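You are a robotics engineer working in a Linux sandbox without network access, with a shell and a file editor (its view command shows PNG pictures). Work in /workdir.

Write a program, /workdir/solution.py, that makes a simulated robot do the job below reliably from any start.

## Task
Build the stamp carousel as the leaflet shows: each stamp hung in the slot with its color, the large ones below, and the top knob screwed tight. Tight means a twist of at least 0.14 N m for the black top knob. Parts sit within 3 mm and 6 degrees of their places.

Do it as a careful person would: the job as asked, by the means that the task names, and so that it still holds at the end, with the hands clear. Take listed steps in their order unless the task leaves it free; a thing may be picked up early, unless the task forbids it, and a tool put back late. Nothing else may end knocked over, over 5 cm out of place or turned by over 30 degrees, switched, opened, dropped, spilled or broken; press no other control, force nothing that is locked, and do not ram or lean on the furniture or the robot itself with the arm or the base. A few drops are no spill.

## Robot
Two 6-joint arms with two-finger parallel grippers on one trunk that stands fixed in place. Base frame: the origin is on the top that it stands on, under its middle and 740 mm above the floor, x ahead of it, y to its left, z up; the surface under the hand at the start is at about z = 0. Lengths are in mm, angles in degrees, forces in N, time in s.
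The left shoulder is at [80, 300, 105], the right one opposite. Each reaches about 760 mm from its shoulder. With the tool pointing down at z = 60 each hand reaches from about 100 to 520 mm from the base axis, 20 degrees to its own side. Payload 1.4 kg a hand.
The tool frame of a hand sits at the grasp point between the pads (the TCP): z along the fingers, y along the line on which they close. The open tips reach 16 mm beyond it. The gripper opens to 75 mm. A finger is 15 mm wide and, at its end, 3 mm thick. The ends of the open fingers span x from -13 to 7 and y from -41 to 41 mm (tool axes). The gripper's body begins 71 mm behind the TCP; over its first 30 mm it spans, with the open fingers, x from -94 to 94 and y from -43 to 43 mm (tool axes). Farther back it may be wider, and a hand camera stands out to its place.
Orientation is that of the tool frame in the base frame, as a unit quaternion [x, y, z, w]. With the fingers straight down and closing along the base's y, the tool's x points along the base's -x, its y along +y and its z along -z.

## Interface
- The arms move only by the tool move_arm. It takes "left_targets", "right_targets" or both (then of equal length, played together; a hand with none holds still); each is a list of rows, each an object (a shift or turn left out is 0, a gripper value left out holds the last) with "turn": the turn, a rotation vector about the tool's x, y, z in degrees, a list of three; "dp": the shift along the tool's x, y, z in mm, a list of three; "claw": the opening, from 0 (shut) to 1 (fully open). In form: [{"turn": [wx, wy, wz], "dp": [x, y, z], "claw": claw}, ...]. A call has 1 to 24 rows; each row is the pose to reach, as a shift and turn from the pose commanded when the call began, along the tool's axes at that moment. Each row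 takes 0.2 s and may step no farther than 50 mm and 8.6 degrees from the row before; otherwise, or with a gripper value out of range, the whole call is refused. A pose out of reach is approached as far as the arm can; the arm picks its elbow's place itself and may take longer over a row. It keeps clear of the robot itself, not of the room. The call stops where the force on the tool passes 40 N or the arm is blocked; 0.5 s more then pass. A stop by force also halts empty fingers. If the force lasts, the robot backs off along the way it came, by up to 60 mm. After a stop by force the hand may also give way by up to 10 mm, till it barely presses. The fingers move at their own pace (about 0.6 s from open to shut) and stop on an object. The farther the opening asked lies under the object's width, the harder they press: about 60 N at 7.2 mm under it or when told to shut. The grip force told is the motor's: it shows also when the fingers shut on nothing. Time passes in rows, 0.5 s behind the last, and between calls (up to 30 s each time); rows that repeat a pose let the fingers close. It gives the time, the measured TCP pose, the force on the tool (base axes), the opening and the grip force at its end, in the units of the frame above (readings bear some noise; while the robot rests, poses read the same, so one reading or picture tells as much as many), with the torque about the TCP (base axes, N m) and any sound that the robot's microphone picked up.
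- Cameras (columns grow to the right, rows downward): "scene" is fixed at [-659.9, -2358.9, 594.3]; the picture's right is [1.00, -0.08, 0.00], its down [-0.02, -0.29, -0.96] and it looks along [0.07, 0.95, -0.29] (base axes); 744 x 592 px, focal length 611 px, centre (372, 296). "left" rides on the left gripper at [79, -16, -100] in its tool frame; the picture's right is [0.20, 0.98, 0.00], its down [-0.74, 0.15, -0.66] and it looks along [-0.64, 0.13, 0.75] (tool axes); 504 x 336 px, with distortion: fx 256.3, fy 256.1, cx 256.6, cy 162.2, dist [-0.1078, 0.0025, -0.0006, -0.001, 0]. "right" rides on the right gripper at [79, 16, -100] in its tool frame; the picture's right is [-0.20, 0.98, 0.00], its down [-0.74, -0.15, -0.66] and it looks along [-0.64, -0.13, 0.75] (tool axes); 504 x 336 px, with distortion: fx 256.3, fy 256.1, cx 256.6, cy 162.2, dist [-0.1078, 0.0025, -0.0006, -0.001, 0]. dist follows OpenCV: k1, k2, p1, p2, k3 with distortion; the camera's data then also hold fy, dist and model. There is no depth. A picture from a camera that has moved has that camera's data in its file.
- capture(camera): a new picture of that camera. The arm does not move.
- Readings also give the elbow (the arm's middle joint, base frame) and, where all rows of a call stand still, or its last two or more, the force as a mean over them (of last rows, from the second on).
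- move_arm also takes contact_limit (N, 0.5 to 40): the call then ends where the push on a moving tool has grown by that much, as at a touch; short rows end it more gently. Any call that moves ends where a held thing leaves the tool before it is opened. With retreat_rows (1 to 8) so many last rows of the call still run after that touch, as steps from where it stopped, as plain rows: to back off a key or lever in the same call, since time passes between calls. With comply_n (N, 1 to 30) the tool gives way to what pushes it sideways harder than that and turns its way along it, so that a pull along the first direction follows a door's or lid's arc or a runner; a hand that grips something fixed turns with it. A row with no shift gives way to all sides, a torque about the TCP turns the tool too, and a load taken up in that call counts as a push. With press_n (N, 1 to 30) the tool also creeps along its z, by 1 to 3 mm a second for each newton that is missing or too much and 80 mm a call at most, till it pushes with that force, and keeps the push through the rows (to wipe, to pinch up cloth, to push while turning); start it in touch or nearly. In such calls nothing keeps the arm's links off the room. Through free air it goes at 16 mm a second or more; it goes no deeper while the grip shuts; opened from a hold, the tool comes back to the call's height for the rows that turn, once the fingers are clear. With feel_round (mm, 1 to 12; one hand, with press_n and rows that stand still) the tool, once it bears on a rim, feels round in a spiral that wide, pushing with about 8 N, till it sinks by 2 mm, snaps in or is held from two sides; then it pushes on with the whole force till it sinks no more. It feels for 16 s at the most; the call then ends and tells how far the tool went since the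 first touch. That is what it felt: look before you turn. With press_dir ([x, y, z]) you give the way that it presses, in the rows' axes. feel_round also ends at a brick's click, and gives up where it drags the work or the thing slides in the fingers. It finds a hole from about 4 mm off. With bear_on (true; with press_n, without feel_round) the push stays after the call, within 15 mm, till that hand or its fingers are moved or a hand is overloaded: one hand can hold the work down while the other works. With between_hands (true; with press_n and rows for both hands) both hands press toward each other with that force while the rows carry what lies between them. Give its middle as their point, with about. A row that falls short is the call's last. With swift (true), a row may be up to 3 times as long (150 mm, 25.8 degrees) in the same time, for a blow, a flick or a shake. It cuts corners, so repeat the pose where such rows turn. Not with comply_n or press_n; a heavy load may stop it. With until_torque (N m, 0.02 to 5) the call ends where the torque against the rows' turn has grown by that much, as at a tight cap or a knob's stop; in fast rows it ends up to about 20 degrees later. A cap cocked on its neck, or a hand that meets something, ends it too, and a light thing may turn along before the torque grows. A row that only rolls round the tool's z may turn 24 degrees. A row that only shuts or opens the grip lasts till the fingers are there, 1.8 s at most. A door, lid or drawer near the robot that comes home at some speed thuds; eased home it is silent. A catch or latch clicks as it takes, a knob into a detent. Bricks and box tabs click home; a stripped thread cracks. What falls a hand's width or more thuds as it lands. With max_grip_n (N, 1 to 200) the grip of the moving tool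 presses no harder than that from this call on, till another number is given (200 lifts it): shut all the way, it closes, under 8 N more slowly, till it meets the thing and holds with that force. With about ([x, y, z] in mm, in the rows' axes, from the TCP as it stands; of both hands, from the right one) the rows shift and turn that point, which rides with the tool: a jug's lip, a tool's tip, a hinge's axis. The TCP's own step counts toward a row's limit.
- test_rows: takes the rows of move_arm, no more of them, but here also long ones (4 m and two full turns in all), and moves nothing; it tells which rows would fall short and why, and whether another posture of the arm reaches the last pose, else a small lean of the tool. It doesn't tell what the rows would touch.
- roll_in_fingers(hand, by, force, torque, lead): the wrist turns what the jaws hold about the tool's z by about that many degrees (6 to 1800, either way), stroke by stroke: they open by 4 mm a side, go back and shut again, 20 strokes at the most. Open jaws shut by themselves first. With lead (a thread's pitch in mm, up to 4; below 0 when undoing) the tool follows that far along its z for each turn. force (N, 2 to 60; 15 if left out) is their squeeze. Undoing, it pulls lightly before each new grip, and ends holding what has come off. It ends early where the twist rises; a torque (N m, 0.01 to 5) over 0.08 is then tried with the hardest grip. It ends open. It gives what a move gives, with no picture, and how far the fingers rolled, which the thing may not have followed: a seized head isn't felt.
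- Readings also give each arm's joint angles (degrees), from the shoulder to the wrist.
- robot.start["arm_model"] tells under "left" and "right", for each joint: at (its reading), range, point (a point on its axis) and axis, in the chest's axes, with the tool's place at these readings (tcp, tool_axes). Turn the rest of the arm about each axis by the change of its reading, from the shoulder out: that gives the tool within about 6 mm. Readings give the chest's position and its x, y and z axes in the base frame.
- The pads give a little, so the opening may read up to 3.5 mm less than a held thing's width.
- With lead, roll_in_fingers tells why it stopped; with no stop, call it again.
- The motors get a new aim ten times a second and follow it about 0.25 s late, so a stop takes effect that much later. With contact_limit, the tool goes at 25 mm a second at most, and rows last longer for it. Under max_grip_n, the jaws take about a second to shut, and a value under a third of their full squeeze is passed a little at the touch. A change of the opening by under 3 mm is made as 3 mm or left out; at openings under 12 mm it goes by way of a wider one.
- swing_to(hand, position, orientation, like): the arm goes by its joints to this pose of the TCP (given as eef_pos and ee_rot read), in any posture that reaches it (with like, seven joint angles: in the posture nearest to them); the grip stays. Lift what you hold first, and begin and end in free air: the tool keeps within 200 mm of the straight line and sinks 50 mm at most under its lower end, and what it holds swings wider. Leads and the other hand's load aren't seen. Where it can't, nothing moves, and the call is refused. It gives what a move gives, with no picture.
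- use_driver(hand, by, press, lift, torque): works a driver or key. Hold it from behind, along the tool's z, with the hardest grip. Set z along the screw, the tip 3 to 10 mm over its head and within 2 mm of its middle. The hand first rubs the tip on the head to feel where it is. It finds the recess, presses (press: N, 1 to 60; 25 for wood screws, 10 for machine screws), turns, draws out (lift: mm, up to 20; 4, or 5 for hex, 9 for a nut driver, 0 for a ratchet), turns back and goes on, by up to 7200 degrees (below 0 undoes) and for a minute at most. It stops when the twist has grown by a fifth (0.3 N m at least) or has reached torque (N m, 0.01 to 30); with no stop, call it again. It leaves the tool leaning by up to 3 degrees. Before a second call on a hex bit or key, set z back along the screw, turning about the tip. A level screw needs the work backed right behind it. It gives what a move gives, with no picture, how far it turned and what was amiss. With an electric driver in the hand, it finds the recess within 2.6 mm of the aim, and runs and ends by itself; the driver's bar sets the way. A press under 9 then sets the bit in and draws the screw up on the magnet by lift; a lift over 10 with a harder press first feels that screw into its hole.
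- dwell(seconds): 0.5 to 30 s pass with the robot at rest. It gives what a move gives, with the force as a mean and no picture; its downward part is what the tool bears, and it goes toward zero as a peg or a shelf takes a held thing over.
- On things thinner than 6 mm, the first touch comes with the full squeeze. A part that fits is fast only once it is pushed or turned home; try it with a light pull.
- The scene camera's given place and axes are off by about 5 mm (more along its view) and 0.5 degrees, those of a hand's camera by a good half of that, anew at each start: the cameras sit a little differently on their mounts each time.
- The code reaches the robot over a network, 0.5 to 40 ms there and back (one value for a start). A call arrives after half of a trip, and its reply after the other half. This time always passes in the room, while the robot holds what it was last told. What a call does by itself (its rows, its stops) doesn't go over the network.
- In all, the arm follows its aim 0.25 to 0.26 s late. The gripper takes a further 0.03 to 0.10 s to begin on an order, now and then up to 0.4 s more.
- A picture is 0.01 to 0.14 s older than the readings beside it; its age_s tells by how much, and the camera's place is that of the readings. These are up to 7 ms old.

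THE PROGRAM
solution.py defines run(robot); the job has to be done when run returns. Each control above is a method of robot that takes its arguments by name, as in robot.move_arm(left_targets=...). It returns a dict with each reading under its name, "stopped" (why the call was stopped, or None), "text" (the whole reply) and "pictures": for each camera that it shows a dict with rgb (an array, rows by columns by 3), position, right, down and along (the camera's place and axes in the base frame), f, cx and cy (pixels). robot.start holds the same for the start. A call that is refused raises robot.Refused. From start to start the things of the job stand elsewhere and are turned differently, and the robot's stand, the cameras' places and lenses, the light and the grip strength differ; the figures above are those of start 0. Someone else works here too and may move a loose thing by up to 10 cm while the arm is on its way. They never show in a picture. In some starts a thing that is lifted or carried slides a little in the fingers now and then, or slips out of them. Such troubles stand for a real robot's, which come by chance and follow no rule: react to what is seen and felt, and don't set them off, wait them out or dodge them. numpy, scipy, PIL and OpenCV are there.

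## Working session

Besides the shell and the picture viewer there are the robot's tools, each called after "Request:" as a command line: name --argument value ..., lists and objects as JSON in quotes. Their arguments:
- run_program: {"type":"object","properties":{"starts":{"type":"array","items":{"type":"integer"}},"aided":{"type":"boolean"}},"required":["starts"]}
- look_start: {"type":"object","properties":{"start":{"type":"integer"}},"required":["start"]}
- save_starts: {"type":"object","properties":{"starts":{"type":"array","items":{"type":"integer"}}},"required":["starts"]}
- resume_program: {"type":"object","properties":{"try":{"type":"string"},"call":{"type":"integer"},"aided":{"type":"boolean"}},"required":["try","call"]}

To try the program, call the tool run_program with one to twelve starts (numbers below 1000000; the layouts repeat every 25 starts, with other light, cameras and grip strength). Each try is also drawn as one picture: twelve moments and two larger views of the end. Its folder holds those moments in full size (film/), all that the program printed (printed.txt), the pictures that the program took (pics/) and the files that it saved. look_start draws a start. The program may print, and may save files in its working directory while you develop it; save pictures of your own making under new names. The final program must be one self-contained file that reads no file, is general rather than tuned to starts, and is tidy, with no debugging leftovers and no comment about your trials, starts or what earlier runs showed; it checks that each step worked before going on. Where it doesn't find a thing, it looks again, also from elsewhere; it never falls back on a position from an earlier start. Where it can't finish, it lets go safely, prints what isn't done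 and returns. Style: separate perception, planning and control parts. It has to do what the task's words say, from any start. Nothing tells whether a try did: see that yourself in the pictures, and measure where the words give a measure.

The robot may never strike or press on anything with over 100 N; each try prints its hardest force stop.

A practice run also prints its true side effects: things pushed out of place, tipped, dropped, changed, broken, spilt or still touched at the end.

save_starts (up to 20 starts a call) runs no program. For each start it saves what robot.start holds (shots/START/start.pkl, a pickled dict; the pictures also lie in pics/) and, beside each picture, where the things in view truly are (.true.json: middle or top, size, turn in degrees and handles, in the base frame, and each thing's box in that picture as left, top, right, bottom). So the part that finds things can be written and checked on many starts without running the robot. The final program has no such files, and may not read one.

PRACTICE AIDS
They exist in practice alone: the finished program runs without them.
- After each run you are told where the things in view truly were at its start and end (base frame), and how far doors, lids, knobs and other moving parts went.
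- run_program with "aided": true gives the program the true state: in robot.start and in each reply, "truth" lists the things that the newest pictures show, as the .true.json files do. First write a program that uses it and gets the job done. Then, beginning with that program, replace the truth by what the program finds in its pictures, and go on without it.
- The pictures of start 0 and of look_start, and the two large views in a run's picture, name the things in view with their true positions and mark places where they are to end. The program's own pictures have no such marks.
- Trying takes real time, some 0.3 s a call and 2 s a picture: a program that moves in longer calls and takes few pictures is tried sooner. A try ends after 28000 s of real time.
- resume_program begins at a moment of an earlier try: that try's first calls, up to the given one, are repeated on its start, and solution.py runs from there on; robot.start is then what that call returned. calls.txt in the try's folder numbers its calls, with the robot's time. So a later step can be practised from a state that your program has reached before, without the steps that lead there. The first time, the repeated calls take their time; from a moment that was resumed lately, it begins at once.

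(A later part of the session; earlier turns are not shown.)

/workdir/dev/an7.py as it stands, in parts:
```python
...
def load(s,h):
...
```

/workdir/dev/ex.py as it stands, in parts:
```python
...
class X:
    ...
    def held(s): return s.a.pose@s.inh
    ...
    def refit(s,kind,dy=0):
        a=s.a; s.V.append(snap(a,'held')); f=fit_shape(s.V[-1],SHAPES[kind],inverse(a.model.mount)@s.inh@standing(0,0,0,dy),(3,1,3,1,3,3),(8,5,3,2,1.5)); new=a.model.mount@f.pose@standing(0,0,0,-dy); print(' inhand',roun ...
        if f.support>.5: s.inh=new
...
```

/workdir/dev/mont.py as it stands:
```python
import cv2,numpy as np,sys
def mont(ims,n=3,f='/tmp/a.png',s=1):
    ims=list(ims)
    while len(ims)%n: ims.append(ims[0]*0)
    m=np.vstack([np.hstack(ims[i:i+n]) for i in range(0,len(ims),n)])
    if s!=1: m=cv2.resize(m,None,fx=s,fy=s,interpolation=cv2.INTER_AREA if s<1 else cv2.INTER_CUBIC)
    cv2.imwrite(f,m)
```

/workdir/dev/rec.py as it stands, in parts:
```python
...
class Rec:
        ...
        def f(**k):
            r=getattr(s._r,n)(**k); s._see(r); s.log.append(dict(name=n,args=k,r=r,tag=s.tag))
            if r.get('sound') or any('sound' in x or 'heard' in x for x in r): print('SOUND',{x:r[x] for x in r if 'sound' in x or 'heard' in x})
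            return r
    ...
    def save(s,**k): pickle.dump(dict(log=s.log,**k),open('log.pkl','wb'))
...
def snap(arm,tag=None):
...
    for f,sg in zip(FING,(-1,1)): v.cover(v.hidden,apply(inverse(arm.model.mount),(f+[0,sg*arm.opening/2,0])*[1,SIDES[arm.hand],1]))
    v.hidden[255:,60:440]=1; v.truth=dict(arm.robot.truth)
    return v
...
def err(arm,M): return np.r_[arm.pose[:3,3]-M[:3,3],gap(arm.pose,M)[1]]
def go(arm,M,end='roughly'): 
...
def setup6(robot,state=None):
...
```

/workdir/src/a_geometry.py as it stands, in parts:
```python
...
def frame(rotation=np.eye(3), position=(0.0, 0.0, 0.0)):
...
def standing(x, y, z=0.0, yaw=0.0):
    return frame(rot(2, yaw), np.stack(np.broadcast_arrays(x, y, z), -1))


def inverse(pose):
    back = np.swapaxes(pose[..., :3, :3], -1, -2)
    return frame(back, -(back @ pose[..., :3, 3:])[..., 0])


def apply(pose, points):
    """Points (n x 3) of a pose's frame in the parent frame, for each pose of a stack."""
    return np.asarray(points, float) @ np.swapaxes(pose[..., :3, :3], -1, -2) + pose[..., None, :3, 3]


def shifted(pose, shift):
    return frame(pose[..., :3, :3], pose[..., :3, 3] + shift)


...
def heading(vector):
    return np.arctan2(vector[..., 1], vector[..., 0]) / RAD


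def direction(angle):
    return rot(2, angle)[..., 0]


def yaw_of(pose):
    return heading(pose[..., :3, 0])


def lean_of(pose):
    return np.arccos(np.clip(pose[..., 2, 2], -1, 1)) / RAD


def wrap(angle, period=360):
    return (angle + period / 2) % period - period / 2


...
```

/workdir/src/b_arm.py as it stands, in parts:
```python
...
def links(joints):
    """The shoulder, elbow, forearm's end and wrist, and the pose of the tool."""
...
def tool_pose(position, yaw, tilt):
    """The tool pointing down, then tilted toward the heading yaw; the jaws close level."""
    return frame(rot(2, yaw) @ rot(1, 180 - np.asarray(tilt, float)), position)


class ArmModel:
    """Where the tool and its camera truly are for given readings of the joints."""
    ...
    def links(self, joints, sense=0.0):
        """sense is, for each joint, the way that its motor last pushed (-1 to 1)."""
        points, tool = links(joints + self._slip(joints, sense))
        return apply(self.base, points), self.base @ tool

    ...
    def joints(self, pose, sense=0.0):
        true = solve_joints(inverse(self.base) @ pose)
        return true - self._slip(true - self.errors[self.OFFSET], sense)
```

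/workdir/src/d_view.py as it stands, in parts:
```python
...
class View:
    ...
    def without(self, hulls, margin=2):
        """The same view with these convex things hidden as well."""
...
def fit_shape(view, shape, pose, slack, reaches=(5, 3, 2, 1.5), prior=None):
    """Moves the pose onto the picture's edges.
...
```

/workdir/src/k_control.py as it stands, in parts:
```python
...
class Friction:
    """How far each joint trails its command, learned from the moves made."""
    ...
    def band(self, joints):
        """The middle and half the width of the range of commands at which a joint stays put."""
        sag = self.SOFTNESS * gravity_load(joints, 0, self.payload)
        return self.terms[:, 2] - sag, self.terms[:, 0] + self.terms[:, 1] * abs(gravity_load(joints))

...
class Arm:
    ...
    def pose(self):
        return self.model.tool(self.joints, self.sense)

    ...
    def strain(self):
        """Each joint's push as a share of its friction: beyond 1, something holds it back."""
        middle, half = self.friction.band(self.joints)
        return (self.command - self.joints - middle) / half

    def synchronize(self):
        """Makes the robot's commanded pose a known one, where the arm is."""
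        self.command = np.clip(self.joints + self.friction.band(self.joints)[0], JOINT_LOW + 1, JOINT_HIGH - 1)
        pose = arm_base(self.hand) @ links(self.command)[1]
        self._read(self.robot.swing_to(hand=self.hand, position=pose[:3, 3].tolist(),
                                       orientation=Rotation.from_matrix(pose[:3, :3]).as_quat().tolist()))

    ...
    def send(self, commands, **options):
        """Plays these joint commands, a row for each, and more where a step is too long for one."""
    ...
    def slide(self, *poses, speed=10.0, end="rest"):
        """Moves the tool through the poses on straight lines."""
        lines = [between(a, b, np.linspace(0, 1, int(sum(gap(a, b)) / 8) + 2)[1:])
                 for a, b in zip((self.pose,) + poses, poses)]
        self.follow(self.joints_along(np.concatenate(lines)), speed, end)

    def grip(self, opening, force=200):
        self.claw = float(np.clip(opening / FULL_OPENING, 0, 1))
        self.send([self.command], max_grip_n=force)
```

```bash
cd /workdir; cat src/k_control.py; cat dev/lib.py dev/rec.py dev/ex.py; cat solution.py
```

```text
# ======================================================================================
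# Control: moving a soft arm precisely
# ======================================================================================

class Trouble(Exception):
    """A step did not work; the caller may try again."""


class Stopped(Trouble):
    """The robot ended a move before its last row."""


class Friction:
    """How far each joint trails its command, learned from the moves made."""

    USUAL = np.array([[0.42, 0.0, 0.0], [0.38, 0.15, -0.1], [0.45, 0.13, -0.25],
                      [0.95, 0.38, -0.05], [0.9, 0.8, 0.0], [0.7, 0.0, 0.0]])
    FIRMNESS = np.diag([2.0, 40.0, 3.0])
    SOFTNESS = np.array([0.72, 0.72, 0.72, 5.7, 5.7, 5.7])

    def __init__(self):
        self.normal = np.tile(self.FIRMNESS, (6, 1, 1))
        self.moment = self.USUAL @ self.FIRMNESS
        self.terms = self.USUAL.copy()
        self.payload = 0.0

    def band(self, joints):
        """The middle and half the width of the range of commands at which a joint stays put."""
        sag = self.SOFTNESS * gravity_load(joints, 0, self.payload)
        return self.terms[:, 2] - sag, self.terms[:, 0] + self.terms[:, 1] * abs(gravity_load(joints))

    def learn(self, joints, short, sense):
        """Takes in by how much the joints that moved in this sense fell short."""
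        causes = np.stack([sense, sense * abs(gravity_load(joints)), np.ones(6)], 1)
        causes *= ((sense != 0) & (abs(short) < 0.7))[:, None]
        self.normal += causes[:, :, None] * causes[:, None]
        self.moment += causes * (np.sum(causes * self.terms, 1) + short)[:, None]
        self.terms = np.linalg.solve(self.normal, self.moment[..., None])[..., 0]


def paced(path, speed, ease):
    """Rows along a path of joints, about speed mm each; with ease they die down at the end."""
    steps = np.maximum(np.linalg.norm(np.diff(links(path)[1][:, :3, 3], axis=0), axis=1),
                       5 * abs(np.diff(path, axis=0)).max(1))
    length = np.r_[0, np.cumsum(steps + 1e-6)]
    places, step = [0.0], 0.0
    while places[-1] < length[-1]:
        left = length[-1] - places[-1]
        step = min(speed, step + 14, 0.42 * left + 0.25 if ease else 0.6 * left + 5)
        places.append(places[-1] + step)
    return np.stack([np.interp(places[1:], length, joint) for joint in path.T], 1)


class Arm:
    """One arm: its readings, its model and the moves that it can make."""

    ROWS, ROW_SHIFT, ROW_TURN = 24, 48.0, 8.3

    def __init__(self, robot, hand, model):
        self.robot, self.hand, self.model = robot, hand, model
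        self.friction = Friction()
        self.claw, self.sense = 1.0, np.zeros(6)
        self._read(robot.start)
        self.command = self.joints.copy()

    def _read(self, reply):
        """Takes the joints from all that tells about them: their own readings and the tool's pose."""
        angles, side = reply[f"{self.hand}_joint angles"], -SIDES[self.hand]
        joints = np.array([side * angles[0], angles[1], angles[3], angles[4], side * (angles[5] - 90),
                           side * angles[6]])
        told = frame(Rotation.from_quat(reply[f"{self.hand}_ee_rot"]).as_matrix(), reply[f"{self.hand}_eef_pos"])
        misses = to_twist(inverse(arm_base(self.hand) @ links(joints + 0.01 * np.eye(7, 6, -1))[1]) @ told)
        slope = (misses[0] - misses[1:]).T / 0.01
        self.joints = joints + np.linalg.solve(slope.T @ slope + 2.5 * np.eye(6), slope.T @ misses[0])
        self.opening = reply[f"{self.hand}_width"]
        self.reply = reply

    @property
    def pose(self):
        return self.model.tool(self.joints, self.sense)

    @property
    def strain(self):
        """Each joint's push as a share of its friction: beyond 1, something holds it back."""
        middle, half = self.friction.band(self.joints)
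        return (self.command - self.joints - middle) / half

    def synchronize(self):
        """Makes the robot's commanded pose a known one, where the arm is."""
        self.command = np.clip(self.joints + self.friction.band(self.joints)[0], JOINT_LOW + 1, JOINT_HIGH - 1)
        pose = arm_base(self.hand) @ links(self.command)[1]
        self._read(self.robot.swing_to(hand=self.hand, position=pose[:3, 3].tolist(),
                                       orientation=Rotation.from_matrix(pose[:3, :3]).as_quat().tolist()))

    def _rows(self, commands):
        steps = to_twist(inverse(links(self.command)[1]) @ links(commands)[1])
        return {f"{self.hand}_targets": [{"dp": step[:3].tolist(), "turn": step[3:].tolist(), "claw": self.claw}
                                         for step in steps]}

    def send(self, commands, **options):
        """Plays these joint commands, a row for each, and more where a step is too long for one."""
        rows = [self.command]
        for command in np.clip(commands, JOINT_LOW + 0.3, JOINT_HIGH - 0.3):
            shift, turn = gap(*links([rows[-1], command])[1])
            count = int(1.05 * max(shift / self.ROW_SHIFT, turn / self.ROW_TURN)) + 1
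            rows.extend(np.linspace(rows[-1], command, count + 1)[1:])
        for end in range(len(rows), 1, -self.ROWS)[::-1]:
            batch = rows[max(end - self.ROWS, 1):end]
            reply = self.robot.move_arm(**self._rows(batch), **options)
            self._read(reply)
            self.command = batch[-1]
            hindrance = reply["stopped"] or next((reply[key] for key in reply if "out of reach" in key), None)
            if hindrance:
                self.synchronize()
                raise Stopped(hindrance)

    def follow(self, path, speed=38.0, end="rest"):
        """Leads the joints along the path, each command ahead of them by their friction.

        It ends at "rest", eased in with the joints relaxed, the same after a "touch" that may
        have held it back, still pushing ("push"), or just "roughly".
        """
        rows = paced(np.vstack([self.joints, path]), speed, end in ("rest", "touch"))
        moves = np.diff(rows, axis=0, prepend=[self.joints])
        pushes = [np.clip(self.strain, -1, 1)]
        for move in moves:
            pushes.append(np.clip(pushes[-1] + move / 0.2, -1, 1))
            self.sense = np.clip(self.sense + move / 0.2, -1, 1)
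        middle, half = self.friction.band(rows)
        commands = rows + middle + half * pushes[1:]
        if end in ("rest", "touch"):
            commands = np.vstack([commands, commands[-1] - np.outer([0, 0.5, 1], half[-1] * pushes[-1])])
        self.send(commands)
        if end == "rest":
            slid = abs(moves[-8:].sum(0)) > 0.7
            self.friction.learn(self.joints, rows[-1] - self.joints, np.rint(pushes[-1]) * slid)

    def joints_along(self, poses):
        """The readings at which the tool is at these poses, when it comes there along them."""
        moves = np.diff(self.model.joints(poses), axis=0, prepend=[self.model.joints(self.pose)])
        path = self.model.joints(poses, np.clip(self.sense + np.cumsum(moves, 0) / 0.2, -1, 1))
        if joint_room(path).min() < 0:
            raise Trouble("out of reach")
        return path

    def slide(self, *poses, speed=10.0, end="rest"):
        """Moves the tool through the poses on straight lines."""
        lines = [between(a, b, np.linspace(0, 1, int(sum(gap(a, b)) / 8) + 2)[1:])
                 for a, b in zip((self.pose,) + poses, poses)]
        self.follow(self.joints_along(np.concatenate(lines)), speed, end)

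    def grip(self, opening, force=200):
        self.claw = float(np.clip(opening / FULL_OPENING, 0, 1))
        self.send([self.command], max_grip_n=force)
import glob,pickle,os,sys
import numpy as np
np.set_printoptions(precision=2,suppress=True,linewidth=170)
for _f in sorted(glob.glob('/workdir/src/[a-y]_*.py')): exec(compile(open(_f).read(),_f,'exec'))
from mont import mont
def draw(view,items,box=None,s=4,flip=True):
    im=np.clip((view.rgb[...,::-1]/255)**.8*255,0,255).astype(np.uint8)
    if box is None: x0,y0,w,h=0,0,504,336
    else: x0,y0,w,h=[int(b) for b in box]
    im=cv2.warpAffine(im,np.array([[s,0,-x0*s],[0,s,-y0*s]],float),(int(w*s),int(h*s)),flags=cv2.INTER_CUBIC)
    for shape,pose,col in items:
        for p in outline(view,shape,pose).pixels:
            cv2.circle(im,tuple(np.rint((p-[x0,y0])*s*16).astype(int)),16 if s>2 else 6,col,-1,cv2.LINE_AA,4)
    return cv2.rotate(im,cv2.ROTATE_180) if flip else im
def around(view,shape,pose,size=330,pad=10):
    p=np.concatenate([view.project(apply(pose,s.points)) for s in shape.solids+shape.marks]); c=(p.min(0)+p.max(0))/2; w=int((p.max(0)-p.min(0)).max()+2*pad)
    return cv2.resize(draw(view,[(shape,pose,(255,255,0))],(c[0]-w/2,c[1]-w/2,w,w),size/w),(size,size))
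import sys,os,pickle,time
sys.path.insert(0,'/workdir/dev')
from lib import *
class Rec:
    """logs every call"""
    def __init__(s,robot): s._r=robot; s.start=robot.start; s.Refused=robot.Refused; s.log=[]; s.tag=None; s.truth={}; s._see(robot.start)
    def _see(s,r):
        for t in r.get('truth') or []: s.truth[t['name']]=t
    def __getattr__(s,n):
        def f(**k):
            r=getattr(s._r,n)(**k); s._see(r); s.log.append(dict(name=n,args=k,r=r,tag=s.tag))
            if r.get('sound') or any('sound' in x or 'heard' in x for x in r): print('SOUND',{x:r[x] for x in r if 'sound' in x or 'heard' in x})
            return r
        return f
    def save(s,**k): pickle.dump(dict(log=s.log,**k),open('log.pkl','wb'))
CAL={'left':([0.63,-0.24,-0.2,-4.25,1.42,0],[0,.04,.04,.35,.8,0],[-.17,-.01,-.05,-.04,-.15,-.1],[-17.6,.4,1.6,0,-.18,0]),
     'right':([0.38,1.52,-.3,2.65,1.66,0],[0,.04,.03,.25,.7,0],[-.21,-.11,-.05,-.07,-.13,-.1],[13.3,1.4,-4.6,.36,-2.15,0])}
FING,MX=pickle.load(open('/workdir/dev/fing.pkl','rb'))
def calmodel(h,s=6):
    o,f,b,g=CAL[h]; x=MX[(s,h)]; return ArmModel(h,np.r_[g,o,f,b,x[3:],x[:3]])
def snap(arm,tag=None):
    p=arm.robot.capture(camera=arm.hand)['pictures'][arm.hand]; v=View(p); v.pose=arm.pose@arm.model.mount; v.tool=arm.pose; v.tag=tag; v.h=v.hand=arm.hand; v.opening=arm.opening; v.joints=arm.joints; v.sense=arm.sense
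    for f,sg in zip(FING,(-1,1)): v.cover(v.hidden,apply(inverse(arm.model.mount),(f+[0,sg*arm.opening/2,0])*[1,SIDES[arm.hand],1]))
    v.hidden[255:,60:440]=1; v.truth=dict(arm.robot.truth)
    return v
def pack(V): return [{**v.__dict__,'rgb':v.rgb.astype(np.uint8),'light':None} for v in V]
def unpack(D):
    out=[]
    for d in D:
        v=View.__new__(View); v.__dict__.update(d); v.rgb=v.rgb.astype(np.float32); v.light=(v.rgb/255)**2.2; v.hand=v.h; out.append(v)
    return out
def err(arm,M): return np.r_[arm.pose[:3,3]-M[:3,3],gap(arm.pose,M)[1]]
def go(arm,M,end='roughly'): 
    q=arm.model.joints(M); assert joint_room(q)>1,(q,M[:3,3]); arm.follow([q],end=end)
def setup6(robot,state=None):
    R=Rec(robot); E,PV,G=pickle.load(open('/workdir/dev/cal6b.pkl','rb')); A={h:Arm(R,h,ArmModel(h,E[h])) for h in SIDES}; R.G=G; R.A=A
    for h,a in A.items():
        a.model=ArmModel(h,E[h])
        if state is None: a.synchronize()
        else:
            a.command,a.claw,f=pickle.load(open(state,'rb'))[h]
            if 'payload' in f: a.friction.__dict__=f
    return R,A
def check(R,name):
    pickle.dump({h:(a.command,a.claw,a.friction.__dict__) for h,a in R.A.items()},open(name+'.pkl','wb')); print('checkpoint',name,len(R.log))
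def where(R,name):
    t=R.truth[name]; return np.r_[apply(R.G,[t['centre']])[0],t['yaw']+yaw_of(R.G),t.get('tilt',0)]
from rec import *
class X:
    def __init__(s,R,A,F): s.R,s.A,s.F,s.V=R,A,np.array(F,float),[]
    def held(s): return s.a.pose@s.inh
    def tool(s,p,yaw): return standing(*p,yaw)@inverse(s.inh)
    def refit(s,kind,dy=0):
        a=s.a; s.V.append(snap(a,'held')); f=fit_shape(s.V[-1],SHAPES[kind],inverse(a.model.mount)@s.inh@standing(0,0,0,dy),(3,1,3,1,3,3),(8,5,3,2,1.5)); new=a.model.mount@f.pose@standing(0,0,0,-dy); print(' inhand',round(f.support,2),f.samples,to_twist(inverse(s.inh)@new))
        if f.support>.5: s.inh=new
    def pick(s,h,kind,c,yaw,tilt,z,w,force,wy=None,lift=70):
        a=s.a=s.A[h]; s.kind=kind; s.dy=0 if wy is None else wy-yaw
        G=tool_pose(np.r_[c,z],yaw,tilt); a.grip(w); go(a,shifted(G,[0,0,110])); a.slide(G); print(' at',err(a,G)); s.V.append(snap(a,'pre'))
        a.grip(0,force); print(kind,'width',a.opening,err(a,G)); s.inh=inverse(a.pose)@standing(*c,0,yaw)
        a.slide(shifted(G,[0,0,lift])); s.refit(kind,s.dy)
    def tap(s,p,yaw,depth=9):
        a=s.a; a.slide(s.tool([*p,216],yaw),s.tool([*p,211],yaw),speed=5); print('  hover',s.held()[:3,3]-[*p,211]); a.slide(s.tool([*p,208-depth],yaw),speed=2.5,end='push')
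        o=rot(2,-yaw)@(s.held()[:3,3]-[*s.F,208]); print(' tap',o.round(1),a.strain.round(1)); return o[2]
    def thread(s,yaw,low):
        a=s.a; go(a,s.tool([*(s.F-100*direction(yaw)[:2]),228],yaw)); a.slide(s.tool([*s.F,222],yaw),speed=20); s.refit(s.kind,s.dy)
        for off in [(0,0),(-1.5,0),(0,1.5),(0,-1.5),(1.5,0),(-3,0),(-1.5,2.5),(-1.5,-2.5),(1.5,2.5),(1.5,-2.5),(0,0)]:
            if s.tap(s.F+(rot(2,yaw)@[*off,0])[:2],yaw)<-3.5: break
        else: raise Exception('no')
        if low is None: return
        p=s.held()[:2,3]
        for z in np.linspace(200,low,int((200-low)/35)+2)[1:]:
            a.slide(s.tool([*p,z],yaw),speed=7,end='touch'); print('  down',z,s.held()[:3,3]-[*p,z],a.strain.round(1))
        s.release(yaw)
    def release(s,yaw,w=45):
        a=s.a; a.grip(w); a.slide(shifted(a.pose,-30*direction(yaw)+[0,0,10]));a.slide(shifted(a.pose,-70*direction(yaw)+[0,0,30]),speed=20); s.V.append(snap(a,'done'))
import sys
sys.path.insert(0,'/workdir/dev')
from ex import *
def run(robot):
    R,A=setup6(robot,'/workdir/runs/014_start6/on.pkl'); x=X(R,A,[336.6,-17.4]); a=x.a=A['right']; x.inh=pickle.load(open('/workdir/runs/014_start6/inh.pkl','rb'))
    try:
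        z=a.pose[2,3]; hi,lo=95,-4
        def arc(y0,y1,z,p): return [tool_pose([*p,z],y,40) for y in np.linspace(y0,y1,12)]
        off=(inverse(standing(*x.F,0,95))@a.pose)[:3,3]; print(off)
        def tp(y,z): return standing(*x.F,0,y)@tool_pose([off[0],off[1],z],0,40)
        zk=204
        for k in range(45):
            a.follow(a.joints_along(np.array([tp(y,zk+off[2]-203.3-1.5) for y in np.linspace(hi,lo,25)])),30,'push')
            st=a.strain; yaw=heading(a.pose[:3,2]); p=x.held()[:3,3]
            a.send([a.joints+a.friction.band(a.joints)[0]])
            a.grip(40)
            a.follow(a.joints_along(np.array([tp(y,zk+off[2]-203.3) for y in np.linspace(lo,hi,25)])),38)
            v=snap(a); f=fit_shape(v,SHAPES['knob'],inverse(v.pose)@standing(*x.F,zk),(2,2,3,1,1,1)); K=v.pose@f.pose; zk=K[2,3]
            if k%5==0: x.V.append(v)
            print(k,st.round(1),round(yaw,1),p.round(1),'knob',K[:3,3].round(1),round(f.support,2),[R.truth[n]['yaw'] for n in('large stamp wheel','small stamp wheel','carousel foot') if n in R.truth])
            if zk<196.8: check(R,f'k{k}')
            a.grip(0,20); x.inh=inverse(a.pose)@standing(*x.F,zk,0)
            if k>3 and zk<196.8:
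                n=globals().get('n',0)+1; globals()['n']=n
                if n>5: break
    finally: R.save(V=pack(x.V))
```

```bash
cd /workdir; ls runs/015_start6 runs/015_start6/film | head -50; tail -30 runs/015_start6/printed.txt | cut -c1-400; tail -12 runs/015_start6/calls.txt | cut -c1-300
```

```text
runs/015_start6:
calls.txt
film
film.png
log.pkl
pics
printed.txt
solution.py

runs/015_start6/film:
00_196s.png
01_218s.png
02_257s.png
03_286s.png
04_321s.png
05_357s.png
06_420s.png
07_470s.png
08_527s.png
09_587s.png
10_691s.png
11_749s.png
6 [ 0.5  1.1 -1.1  1.3  0.9  2. ] -3.3 [335.9 -17.6 201.2] knob [336.6 -15.9 202. ] 0.83 [-122.0, 65.0]
7 [ 0.3  1.1 -1.1  1.4  0.7  2. ] -3.4 [336.7 -17.  201.3] knob [336.2 -15.6 201.9] 0.81 [-122.0, 65.0]
8 [ 0.6  1.2 -1.3  1.4  1.   2. ] -3.2 [336.2 -17.1 201.2] knob [336.4 -15.4 201.2] 0.83 [-122.0, 65.0]
9 [ 0.7  1.  -1.   1.1  1.2  2.4] -3.1 [336.1 -17.  200.2] knob [336.7 -15.2 200.8] 0.84 [-122.0, 65.0]
10 [ 0.7  1.2 -1.5  1.4  1.2  2.5] -3.0 [336.8 -17.2 199.9] knob [336.2 -15.2 200.6] 0.77 [-122.0, 65.0]
11 [ 0.8  1.  -1.   1.2  1.1  1.6] -3.5 [336.1 -17.1 200.1] knob [336.3 -15.5 200.3] 0.86 [-122.0, 65.0]
12 [ 0.5  1.1 -1.1  1.   1.1  1.9] -3.2 [336.3 -17.4 199.5] knob [336.3 -15.4 199.7] 0.79 [-122.0, 65.0]
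13 [ 0.4  1.1 -1.1  1.3  0.8  2.1] -3.4 [335.6 -17.5 199. ] knob [335.9 -16.1 200.2] 0.82 [-122.0, 65.0]
14 [ 0.5  1.  -1.4  1.5  0.8  1.6] -3.6 [336.1 -17.1 199.3] knob [336.6 -15.7 198.9] 0.77 [-122.0, 65.0]
15 [ 0.5  1.1 -1.1  1.4  0.7  2.2] -3.2 [336.1 -17.3 198.3] knob [336.  -15.8 199.2] 0.85 [-122.0, 65.0]
16 [ 0.8  1.  -1.1  1.4  0.9  1.9] -3.4 [336.2 -17.1 198.5] knob [336.6 -16.1 198.7] 0.8 [-122.0, 65.0]
17 [ 0.6  1.  -0.9  1.   0.9  1.8] -3.4 [336.5 -17.1 198. ] knob [336.1 -15.3 198.6] 0.76 [-122.0, 65.0]
18 [ 0.4  1.1 -1.3  1.4  0.7  1.7] -3.6 [335.7 -17.5 197.8] knob [336.1 -15.4 198.2] 0.8 [-122.0, 65.0]
19 [ 0.6  1.1 -1.1  1.5  0.8  2.1] -3.3 [336.3 -17.  197.3] knob [335.6 -15.8 197.9] 0.78 [-122.0, 65.0]
20 [ 0.6  1.  -0.9  1.1  1.   1.8] -3.5 [335.6 -17.4 197.1] knob [335.8 -15.  197.2] 0.82 [-122.0, 65.0]
21 [ 0.5  1.2 -1.3  1.4  1.   2.7] -2.9 [335.4 -17.5 196.6] knob [335.8 -15.6 197. ] 0.85 [-122.0, 65.0]
Traceback (most recent call last):
  File "solution.py", line 13, in run
    a.follow(a.joints_along(np.array([tp(y,zk+off[2]-203.3-1.5) for y in np.linspace(hi,lo,25)])),30,'push')
    ~~~~~~~~^^^^^^^^^^^^^^^^^^^^^^^^^^^^^^^^^^^^^^^^^^^^^^^^^^^^^^^^^^^^^^^^^^^^^^^^^^^^^^^^^^^^^^^^^^^^^^^^
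  File "/workdir/src/k_control.py", line 135, in follow
    self.send(commands)
    ~~~~~~~~~^^^^^^^^^^
  File "/workdir/src/k_control.py", line 117, in send
    raise Stopped(hindrance)
lib.Stopped: stopped in row 16 (right hand): the held thing left the tool; the commanded pose is now the measured one
400 728.2 s move_arm
401 728.2 s capture
402 729.8 s move_arm
403 734.1 s move_arm
404 734.8 s move_arm
405 735.8 s move_arm
406 737.2 s move_arm
407 742.5 s move_arm
408 742.6 s capture
409 744.1 s move_arm
410 748.7 s move_arm
411 749.4 s swing_to
```

View /workdir/start0/pics/000_scene.png

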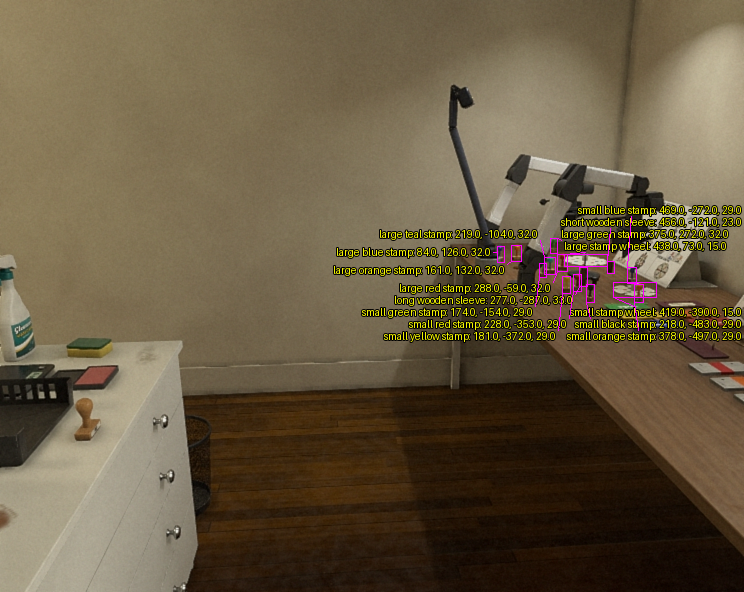

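```bash
cd /workdir; cat > solution.py <<'EOF'
import sys
sys.path.insert(0,'/workdir/dev')
from ex import *
def run(robot):
    R,A=setup6(robot,'/workdir/runs/014_start6/on.pkl'); x=X(R,A,[335.8,-16.0]); a=x.a=A['right']
    try:
        a.claw=0; a.synchronize(); a.grip(42)
        def tp(y,z): return tool_pose([*x.F,z],y,40)
        a.slide(tp(90,226),tp(90,218))
        x.V.append(snap(a))
        a.grip(0,40); print('w',a.opening)
        ys=np.arange(90,-5,-5.)
        for y0,y1 in zip(ys,ys[1:]):
            q=a.model.joints(np.array([tp(y,217.5) for y in np.linspace(y0,y1,3)[1:]]),a.sense)
            if y0==90: prev=a.model.joints(tp(90,217.5),a.sense)
            sg=np.sign(q[-1]-prev); prev=q[-1]
            m,h=a.friction.band(q); a.send(q+m+h*sg)
            a.sense=sg
            r=a.reply; v=snap(a)
            print(y1,'yaw',round(heading(a.pose[:3,2]),1),a.pose[:3,3].round(1),'lag',(a.command-a.joints-m[-1 if m.ndim>1 else slice(None)]-h[-1]*sg).round(2),'T',r['right_wrist_torque'],'F',r['right_wrist_force'],a.opening,[R.truth[n]['yaw'] for n in('large stamp wheel','small stamp wheel','carousel foot','black top knob') if n in R.truth])
            if R.truth['small stamp wheel']['yaw']<50: break
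        a.send([a.joints+a.friction.band(a.joints)[0]])
        a.grip(42); a.slide(tp(y1,250)); x.V.append(snap(a))
    finally: R.save(V=pack(x.V))
EOF
```

```text
(no output)
```

Request:
resume_program --try "015_start6" --call 409 --aided true

```text
start 6: the program ran to its end; ended at 761 s after 19 calls; force stops 0; side effects: none; picture: runs/016_start6/film.png
truly, at the start (base frame, mm): long wooden sleeve middle [389.0, -147.0, 33.0], turned -24.0 degrees; large stamp wheel middle [454.0, 260.0, 15.0], turned -80.0 degrees; large red stamp middle [286.0, 144.0, 32.0], turned 24.0 degrees; large blue stamp middle [277.0, 347.0, 32.0], turned 88.0 degrees; large purple stamp middle [188.0, 199.0, 32.0], turned 134.0 degrees; large green stamp middle [417.0, 412.0, 32.0], turned 13.0 degrees; large pink stamp middle [180.0, 258.0, 32.0], turned 84.0 degrees; large orange stamp middle [215.0, 81.0, 32.0], turned -63.0 degrees; short wooden sleeve middle [460.0, 92.0, 23.0], turned 71.0 degrees; small stamp wheel middle [454.0, -294.0, 15.0], turned -5.0 degrees; small black stamp middle [226.0, -165.0, 29.0], turned 141.0 degrees; small orange stamp middle [486.0, -47.0, 29.0], turned -144.0 degrees; small green stamp middle [140.0, -298.0, 29.0], turned -172.0 degrees; small red stamp middle [279.0, -108.0, 29.0], turned 112.0 degrees; small blue stamp middle [159.0, -49.0, 29.0], turned -54.0 degrees; small yellow stamp middle [340.0, -104.0, 29.0], turned -54.0 degrees
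truly, at the end (base frame, mm): long wooden sleeve middle [325.0, -12.0, 51.0], turned -43.0 degrees; large stamp wheel middle [325.0, -11.0, 98.0], turned -139.0 degrees; large red stamp middle [286.0, 144.0, 32.0], turned 24.0 degrees; large blue stamp middle [277.0, 347.0, 32.0], turned 88.0 degrees; large yellow stamp middle [214.0, 419.0, 32.0], turned -128.0 degrees; large purple stamp middle [188.0, 199.0, 32.0], turned 134.0 degrees; large green stamp middle [417.0, 412.0, 32.0], turned 13.0 degrees; large pink stamp middle [180.0, 258.0, 32.0], turned 84.0 degrees; large teal stamp middle [152.0, 417.0, 32.0], turned -136.0 degrees; large orange stamp middle [215.0, 81.0, 32.0], turned -63.0 degrees; short wooden sleeve middle [325.0, -12.0, 136.0], turned 44.0 degrees; small stamp wheel middle [325.0, -12.0, 173.0], turned 49.0 degrees; small black stamp middle [226.0, -165.0, 29.0], turned 141.0 degrees; small orange stamp middle [486.0, -47.0, 29.0], turned -144.0 degrees; small green stamp middle [140.0, -298.0, 29.0], turned -172.0 degrees; small red stamp middle [279.0, -108.0, 29.0], turned 112.0 degrees
w 28.6
85.0 yaw 85.8 [335.2 -17.3 217.3] lag [ 0.19  0.06 -0.06 -0.46  0.51  1.4 ] T [0.12, 0.18, 0.47] F [7.8, 0.8, 4.5] 28.6 [-125.0, 62.0]
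80.0 yaw 81.0 [332.8 -18.5 217.1] lag [-0.03  0.22 -0.06 -1.06  0.25  1.65] T [0.01, 0.21, 0.5] F [7.6, 1.4, 3.9] 28.6 [-129.0, 58.0]
75.0 yaw 76.6 [331.3 -19.  217.2] lag [-0.05  0.36 -0.13 -1.32  0.57  2.22] T [0.09, 0.0, 0.47] F [6.4, 0.1, 7.0] 28.6 [-132.0, 55.0]
70.0 yaw 71.9 [329.5 -18.4 217. ] lag [-0.28  0.42 -0.12 -1.51  0.67  2.29] T [0.01, -0.03, 0.48] F [5.7, 1.6, 3.9] 28.6 [-135.0, 52.0]
65.0 yaw 67.6 [328.3 -17.4 217. ] lag [-0.36  0.57 -0.36 -1.26  1.18  2.7 ] T [-0.02, -0.06, 0.52] F [5.7, 2.3, 4.3] 28.6 [-138.0, 49.0]
```

```bash
cd /workdir; cat > dev/t13.py <<'EOF'
from rec import *
L=pickle.load(open('/workdir/runs/016_start6/log.pkl','rb'))['log']
for e in L:
    if e['name']=='move_arm': last=e
print([k for k in L[6]['r'] if k not in('pictures','truth')]); 
for e in L:
    if e['name']=='move_arm': print(e['r']['right_wrist_torque'],e['r']['right_wrist_force'],e['r']['right_joint angles'],e['r']['right_finger_force'])
print(L[6]['r']['text'][:1500])
L=pickle.load(open('/workdir/runs/015_start6/log.pkl','rb'))['log']
for e in L[-30:]:
    if e['name']=='move_arm': print(len(e['args']['right_targets']),e['r']['right_wrist_torque'],e['r']['right_wrist_force'],e['r']['right_joint angles'],e['r']['right_width'])
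def J(q):
    T=links(q)[1]; out=[]
    for i in range(6):
        T2=links(q+0.01*np.eye(6)[i])[1]; out.append(np.r_[(T2[:3,3]-T[:3,3])/1000,Rotation.from_matrix(T2[:3,:3]@T[:3,:3].T).as_rotvec()]/(0.01*RAD))
    return np.array(out).T
m=ArmModel('right')
for y,l in [(85,[0.19,0.06,-0.06,-0.46,0.51,1.4]),(80,[-0.03,0.22,-0.06,-1.06,0.25,1.65]),(75,[-0.05,0.36,-0.13,-1.32,0.57,2.22]),(65,[-0.36,0.57,-0.36,-1.26,1.18,2.7])]:
    q=m.joints(tool_pose([335,-17,217],y,40)); print(q,np.linalg.solve(J(q).T,np.array(l)/Friction.SOFTNESS), J(q).T@[0,0,0,0,0,-.14]*Friction.SOFTNESS)
EOF
cd dev; python t13.py
```

```text
['stopped', 'text', 'taken']
[0.04, -0.03, -0.01] [-2.1, -1.8, -3.0] [36.8, 14.6, 0.0, 67.6, 72.1, 53.4, -53.7] 0.1
[-0.03, 0.03, 0.02] [0.6, 0.0, -0.7] [38.3, 11.3, 0.0, 74.4, 64.9, 56.5, -46.9] 0.0
[-0.05, 0.0, 0.03] [2.7, 0.7, 0.0] [38.3, 11.3, 0.0, 74.4, 64.5, 56.8, -46.9] 32.3
[0.12, 0.18, 0.47] [7.8, 0.8, 4.5] [38.7, 8.9, 0.0, 77.7, 61.1, 58.6, -42.5] 33.1
[0.01, 0.21, 0.5] [7.6, 1.4, 3.9] [39.6, 7.0, 0.0, 80.1, 58.5, 61.9, -37.2] 32.4
[0.09, 0.0, 0.47] [6.4, 0.1, 7.0] [40.5, 5.3, 0.0, 82.2, 56.1, 64.8, -32.4] 33.1
[0.01, -0.03, 0.48] [5.7, 1.6, 3.9] [41.7, 4.0, 0.0, 83.9, 54.1, 68.1, -27.3] 32.6
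[-0.02, -0.06, 0.52] [5.7, 2.3, 4.3] [42.7, 2.8, 0.0, 85.5, 52.1, 71.2, -22.7] 32.5
[0.04, -0.05, 0.03] [1.2, 0.8, 1.6] [42.7, 2.8, 0.0, 85.6, 52.0, 71.2, -22.4] 32.6
[0.03, 0.03, 0.0] [-0.2, 0.8, 0.1] [42.8, 2.8, 0.0, 85.5, 52.1, 71.3, -22.4] 0.0
[0.0, 0.01, -0.01] [1.9, 0.9, 1.6] [41.8, 6.2, 0.0, 74.2, 59.6, 72.2, -20.1] 0.0
taken
19 [-0.07, 0.06, 0.14] [-1.9, -8.0, 0.5] [55.6, 14.1, 0.0, 67.4, 72.0, 120.6, 49.0] 28.3
1 [-0.13, -0.06, -0.02] [0.4, -2.4, -0.3] [55.5, 14.1, 0.0, 67.3, 72.0, 120.7, 49.2] 28.3
1 [0.01, 0.0, -0.02] [-0.3, 0.0, -0.6] [55.6, 14.1, 0.0, 67.3, 72.0, 120.7, 49.1] 40.3
4 [-0.11, 0.03, -0.12] [2.2, 5.3, 4.5] [52.1, 6.4, 0.0, 77.8, 59.3, 110.0, 28.4] 40.3
24 [0.02, 0.04, 0.0] [1.9, 1.1, 1.4] [36.8, 14.6, 0.0, 67.0, 72.3, 53.5, -53.4] 40.3
1 [-0.02, 0.07, -0.03] [0.5, 1.0, 0.7] [36.8, 14.6, 0.0, 67.0, 72.4, 53.5, -53.4] 28.1
19 [-0.1, 0.07, 0.13] [-1.8, -7.3, -0.9] [55.5, 14.1, 0.0, 67.4, 71.8, 120.5, 48.7] 28.1
1 [-0.09, -0.02, 0.01] [-0.9, -3.5, -0.7] [55.5, 14.1, 0.0, 67.3, 71.9, 120.6, 49.0] 28.1
1 [-0.02, 0.02, -0.01] [1.9, 1.1, 1.2] [55.5, 14.0, 0.0, 67.3, 71.9, 120.6, 48.9] 40.1
4 [-0.07, 0.05, -0.07] [2.6, 6.4, 3.8] [52.1, 6.3, 0.0, 77.8, 59.3, 109.9, 28.4] 40.1
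24 [0.02, 0.06, -0.01] [2.3, 1.3, 1.4] [36.8, 14.6, 0.0, 67.1, 72.4, 53.8, -53.4] 40.1
1 [0.03, -0.03, -0.03] [2.1, 0.7, 2.0] [36.8, 14.6, 0.0, 67.1, 72.4, 53.7, -53.4] 28.3
19 [-0.06, 0.08, 0.16] [-2.3, -7.2, -1.0] [55.5, 14.2, 0.0, 67.2, 72.1, 120.3, 48.9] 28.3
1 [-0.04, 0.02, 0.04] [-0.2, -2.5, 0.1] [55.5, 14.2, 0.0, 67.2, 72.2, 120.4, 49.1] 28.3
1 [0.04, -0.03, 0.01] [-1.0, -3.3, -3.5] [55.5, 14.2, 0.0, 67.2, 72.2, 120.4, 49.1] 40.3
4 [-0.09, 0.03, -0.09] [3.2, 6.0, 4.7] [51.9, 5.9, 0.0, 78.7, 58.6, 109.6, 27.9] 40.3
24 [0.0, 0.03, -0.1] [-1.3, 0.1, -1.0] [36.9, 14.7, 0.0, 66.9, 72.4, 53.7, -53.4] 40.3
1 [0.01, -0.01, -0.01] [2.1, 0.2, 1.7] [36.9, 14.7, 0.0, 66.9, 72.5, 53.6, -53.3] 28.1
19 [-0.06, 0.06, 0.36] [-1.5, -7.3, 0.3] [55.5, 13.8, 0.0, 67.9, 71.3, 120.3, 48.1] 28.1
1 [0.06, -0.03, 0.04] [-0.6, -2.3, -0.3] [55.5, 13.8, 0.0, 67.9, 71.3, 120.5, 48.3] 28.1
1 [0.02, 0.02, -0.03] [-0.2, -1.0, -0.2] [55.5, 13.8, 0.0, 67.9, 71.3, 120.5, 48.2] 40.1
4 [-0.08, 0.05, -0.12] [2.1, 5.7, 4.9] [51.8, 6.3, 0.0, 78.1, 58.8, 109.4, 28.0] 40.1
24 [0.01, -0.01, 0.02] [0.5, 0.6, 0.2] [36.8, 14.6, 0.0, 67.6, 71.9, 53.5, -53.7] 40.1
1 [-0.01, 0.0, -0.05] [1.4, 2.0, 0.3] [36.8, 14.6, 0.0, 67.6, 72.1, 53.4, -53.7] 28.3
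19 [-0.09, 0.0, 0.02] [0.3, 0.1, -0.5] [53.3, 9.3, 0.0, 74.1, 61.6, 117.5, 36.5] 0.0
[ 38.03   8.97  77.92  62.71 -28.13 -39.37] [-0.49  1.72  0.21 -0.21 -0.05 -0.35] [-0.1   0.    0.    0.    0.4   0.61]
[ 38.8    7.22  80.34  59.56 -25.14 -33.84] [ 0.62  1.6   0.01 -0.06  0.12 -0.31] [-0.1  -0.   -0.   -0.    0.43  0.61]
[ 39.66   5.72  82.39  56.88 -21.91 -28.51] [ 1.37  2.5   0.53 -0.26  0.29 -0.37] [-0.1   0.    0.    0.    0.46  0.61]
[ 41.6    3.45  85.45  52.87 -14.85 -18.34] [ 3.83  3.29  2.48 -0.72  0.89 -0.32] [-0.1  -0.   -0.   -0.    0.49  0.61]
```

```bash
cd /workdir; cat > solution.py <<'EOF'
import sys
sys.path.insert(0,'/workdir/dev')
from ex import *
def run(robot):
    R,A=setup6(robot,'/workdir/runs/011_start6/wheel.pkl'); x=X(R,A,[337.0,-17.4]); a=x.a=A['left']; F=x.F
    try:
        print({h:(b.pose[:3,3].round(0)) for h,b in A.items()})
        S=SHAPES['large wheel']
        def wheel(y0=None):
            v=snap(a); x.V.append(v)
            if hasattr(x,'inh') and a.claw==0: v=v.without([apply(inverse(a.model.mount)@x.inh,s.points) for s in SHAPES['large stamp'].solids])
            fs=[fit_shape(v,S,inverse(v.pose)@standing(*F,83,y),(3,3,2,1,1,6)) for y in (np.arange(0,45,5) if y0 is None else [y0])]; f=max(fs,key=lambda f:f.support); W=v.pose@f.pose
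            print(' wheel',W[:3,3].round(1),round(yaw_of(W),1),round(lean_of(W),1),round(f.support,2),f.samples); return W
        out=heading(a.model.base[:2,3]-F)
        go(a,tool_pose([*(F+130*direction(out)[:2]),170],out+180,25),'rest'); W=wheel()
        for name,(px,py,pw) in dict(red=(286,144,24),blue=(277,347,88),purple=(188,199,134),green=(417,412,13),pink=(180,258,84)).items():
            c=apply(R.G,[[px,py,0]])[0,:2]; sy=pw+yaw_of(R.G)
            slot=out+wrap(yaw_of(W)-out,45)
            rad=heading(c-a.model.base[:2,3])
            # block tangential: stamp yaw = slot+90 (mod 180)
            turn=wrap(slot+90-sy-(out+180-rad),180)
            yaw=rad-turn*0.65; tilt=25
            kind='large stamp'; pad=tool_pose([0,0,44.6+10.5],0,tilt)@frame(position=[-1,0,-9]); G=standing(*c,0,yaw)@pad
            a.grip(42); go(a,shifted(G,[0,0,90])); a.slide(shifted(G,[0,0,25]),speed=20)
            v=snap(a); x.V.append(v); f=fit_shape(v,SHAPES[kind],inverse(v.pose)@standing(*c,0,sy),(3,3,1,1,1,5),(8,5,3,2,1.5)); P=v.pose@f.pose; print(name,'turn',turn,'seen',P[:3,3]-[*c,0],yaw_of(P)-sy,f.support)
            G=standing(*P[:3,3],yaw)@pad; a.slide(G); a.grip(0,20); print(' width',a.opening,err(a,G)); x.inh=inverse(a.pose)@P
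            a.slide(shifted(G,[0,0,60])); x.refit(kind); x.refit(kind)
            sy2=sy+turn+(out+180-rad)
            def at(r,z,ang=0): return standing(*F,0,ang)@standing(*(r*direction(slot)[:2]),87-44.6+z,sy2)@inverse(x.inh)
            go(a,at(125,40)); a.slide(at(105,9)); x.refit(kind); W=wheel(yaw_of(W)); s2=slot+wrap(yaw_of(W)-slot,45); sy2+=s2-slot; slot=s2
            a.slide(at(68,9),speed=5,end='touch'); print(' in',rot(2,-slot)@(x.held()[:3,3]-[*F,42.4]),a.strain.round(1)); x.refit(kind); W=wheel(yaw_of(W)); print(' slot off',wrap(yaw_of(W)-slot,45))
            a.slide(*[at(68,6,-g) for g in range(5,46,5)],speed=8,end='touch'); W=wheel(yaw_of(W)-45); print(' slot off',wrap(yaw_of(W)-slot,45),rot(2,45-slot)@(x.held()[:3,3]-[*F,42.4]))
            a.slide(at(68,0,-45),speed=3,end='touch');print(' down',rot(2,45-slot)@(x.held()[:3,3]-[*F,42.4]),a.strain.round(1)); x.refit(kind)
            a.grip(34); a.slide(shifted(a.pose,[0,0,25]+10*direction(slot-45))); W=wheel(yaw_of(W))
            v=x.V[-1]; f=fit_shape(v,SHAPES[kind],inverse(v.pose)@standing(*(F+68.5*direction(slot-45)[:2]),42.4,sy2-45),(3,3,1,3,3,5)); P=inverse(W)@v.pose@f.pose
            print(' hung r',np.hypot(*P[:2,3]),P[2,3],'ang',wrap(heading(P[:2,3]),45),'yaw',wrap(yaw_of(P)-heading(P[:2,3])-90,180),'lean',lean_of(P),f.support,R.truth.get(f'large {name} stamp'),R.truth['large stamp wheel'])
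            a.slide(shifted(a.pose,[0,0,25]+50*direction(slot-45)),speed=20)
    finally: R.save(V=pack(x.V))
EOF
```

```text
(no output)
```

Request:
resume_program --try "011_start6" --call 98 --aided true

```text
start 6: the program crashed; ended at 311 s after 107 calls; force stops 0; side effects: none; picture: runs/017_start6/film.png
truly, at the start (base frame, mm): long wooden sleeve middle [389.0, -147.0, 33.0], turned -24.0 degrees; large stamp wheel middle [454.0, 260.0, 15.0], turned -80.0 degrees; large red stamp middle [286.0, 144.0, 32.0], turned 24.0 degrees; large blue stamp middle [277.0, 347.0, 32.0], turned 88.0 degrees; large purple stamp middle [188.0, 199.0, 32.0], turned 134.0 degrees; large green stamp middle [417.0, 412.0, 32.0], turned 13.0 degrees; large pink stamp middle [180.0, 258.0, 32.0], turned 84.0 degrees; large orange stamp middle [215.0, 81.0, 32.0], turned -63.0 degrees; short wooden sleeve middle [460.0, 92.0, 23.0], turned 71.0 degrees; small stamp wheel middle [454.0, -294.0, 15.0], turned -5.0 degrees; small black stamp middle [226.0, -165.0, 29.0], turned 141.0 degrees; small orange stamp middle [486.0, -47.0, 29.0], turned -144.0 degrees; small green stamp middle [140.0, -298.0, 29.0], turned -172.0 degrees; small red stamp middle [279.0, -108.0, 29.0], turned 112.0 degrees; small blue stamp middle [159.0, -49.0, 29.0], turned -54.0 degrees; small yellow stamp middle [340.0, -104.0, 29.0], turned -54.0 degrees
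truly, at the end (base frame, mm): long wooden sleeve middle [336.0, -10.0, 51.0], turned -46.0 degrees; large stamp wheel middle [335.0, -10.0, 98.0], turned 62.0 degrees; large red stamp middle [396.0, -44.0, 75.0], turned -120.0 degrees; large blue stamp middle [401.0, 9.0, 73.0], turned -77.0 degrees; large yellow stamp middle [214.0, 419.0, 32.0], turned -128.0 degrees; large purple stamp middle [368.0, 51.0, 73.0], turned -26.0 degrees; large green stamp middle [315.0, 57.0, 74.0], turned -164.0 degrees; large pink stamp middle [180.0, 258.0, 32.0], turned 84.0 degrees; large teal stamp middle [152.0, 417.0, 32.0], turned -136.0 degrees; large orange stamp middle [215.0, 81.0, 32.0], turned -63.0 degrees; short wooden sleeve middle [460.0, 92.0, 23.0], turned 71.0 degrees; small stamp wheel middle [454.0, -294.0, 15.0], turned -5.0 degrees; small black stamp middle [226.0, -165.0, 29.0], turned 141.0 degrees; small orange stamp middle [486.0, -47.0, 29.0], turned -144.0 degrees; small green stamp middle [140.0, -298.0, 29.0], turned -172.0 degrees; small red stamp middle [279.0, -108.0, 29.0], turned 112.0 degrees
22659 yaw 1.0480577326728735 lean 1.8465748012909005 0.8012048192771084 {'name': 'large purple stamp', 'centre': [315.0, 57.0, 73.0], 'size': [38.0, 23.0, 64.0], 'yaw': 19.0, 'tilt': 2, 'foot_top_z': [41.0, 106.0]} {'name': 'large stamp wheel', 'centre': [335.0, -10.0, 98.0], 'size': [175.0, 175.0, 30.0], 'yaw': 107.0, 'tilt': 2, 'foot_top_z': [79.0, 118.0]}
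green turn -68.04757756448836 seen [ 1.3  -0.37  1.37] -0.2129394100683104 0.8858695652173914
 width 21.6 [ 0.75 -0.65 -1.24  0.38]
 inhand 0.66 163 [ 2.4   2.1   0.46  2.83 -1.45 -0.03]
 inhand 0.63 165 [ 0.12  0.17 -0.05  0.22 -0.17 -0.29]
 inhand 0.64 163 [-0.06 -0.15  0.31  0.35 -0.31 -0.2 ]
 wheel [335.5 -16.6  84.1] -119.6 1.8 0.71 197
 in [69.46  0.12  7.34] [ 0.1 -0.1 -0.2  0.  -0.   0.2]
 inhand 0.6 163 [-0.45 -0.12  0.19  0.03  0.32  0.03]
 wheel [336.9 -17.2  84.4] -120.0 2.0 0.73 198
 slot off -0.3942561559001092
 wheel [337.4 -16.5  84.3] -163.3 2.0 0.75 203
 slot off 1.3059904728193032 [67.85  1.31  4.37]
 down [67.18  1.61  0.29] [ 0.2 -0.   0.1 -0.1 -0.2 -0.1]
 inhand 0.65 164 [ 0.05  0.45 -0.71 -0.44  0.68  0.6 ]
 wheel [336.5 -17.7  84.6] -164.4 2.6 0.74 250
 hung r 66.841412390553 -40.992477947203426 ang 0.392322370365477 yaw -1.6352167553586838 lean 2.508742372220709 0.7607361963190185 {'name': 'large green stamp', 'centre': [315.0, 57.0, 74.0], 'size': [38.0, 23.0, 64.0], 'yaw': -164.0, 'tilt': 2, 'foot_top_z': [41.0, 106.0]} {'name': 'large stamp wheel', 'centre': [335.0, -10.0, 98.0], 'size': [175.0, 175.0, 30.0], 'yaw': 62.0, 'tilt': 2, 'foot_top_z': [79.0, 117.0]}
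Traceback (most recent call last):
  File "solution.py", line 24, in run
    a.grip(42); go(a,shifted(G,[0,0,90])); a.slide(shifted(G,[0,0,25]),speed=20)
                                           ~~~~~~~^^^^^^^^^^^^^^^^^^^^^^^^^^^^^^
  File "/workdir/src/k_control.py", line 152, in slide
    self.follow(self.joints_along(np.concatenate(lines)), speed, end)
    ~~~~~~~~~~~^^^^^^^^^^^^^^^^^^^^^^^^^^^^^^^^^^^^^^^^^^^^^^^^^^^^^^
  File "/workdir/src/k_control.py", line 135, in follow
    self.send(commands)
    ~~~~~~~~~^^^^^^^^^^
  File "/workdir/src/k_control.py", line 117, in send
    raise Stopped(hindrance)
lib.Stopped: row 2 (row 2: the arm would meet the robot's body; short by 7.0 mm and 0.0 degrees)
```

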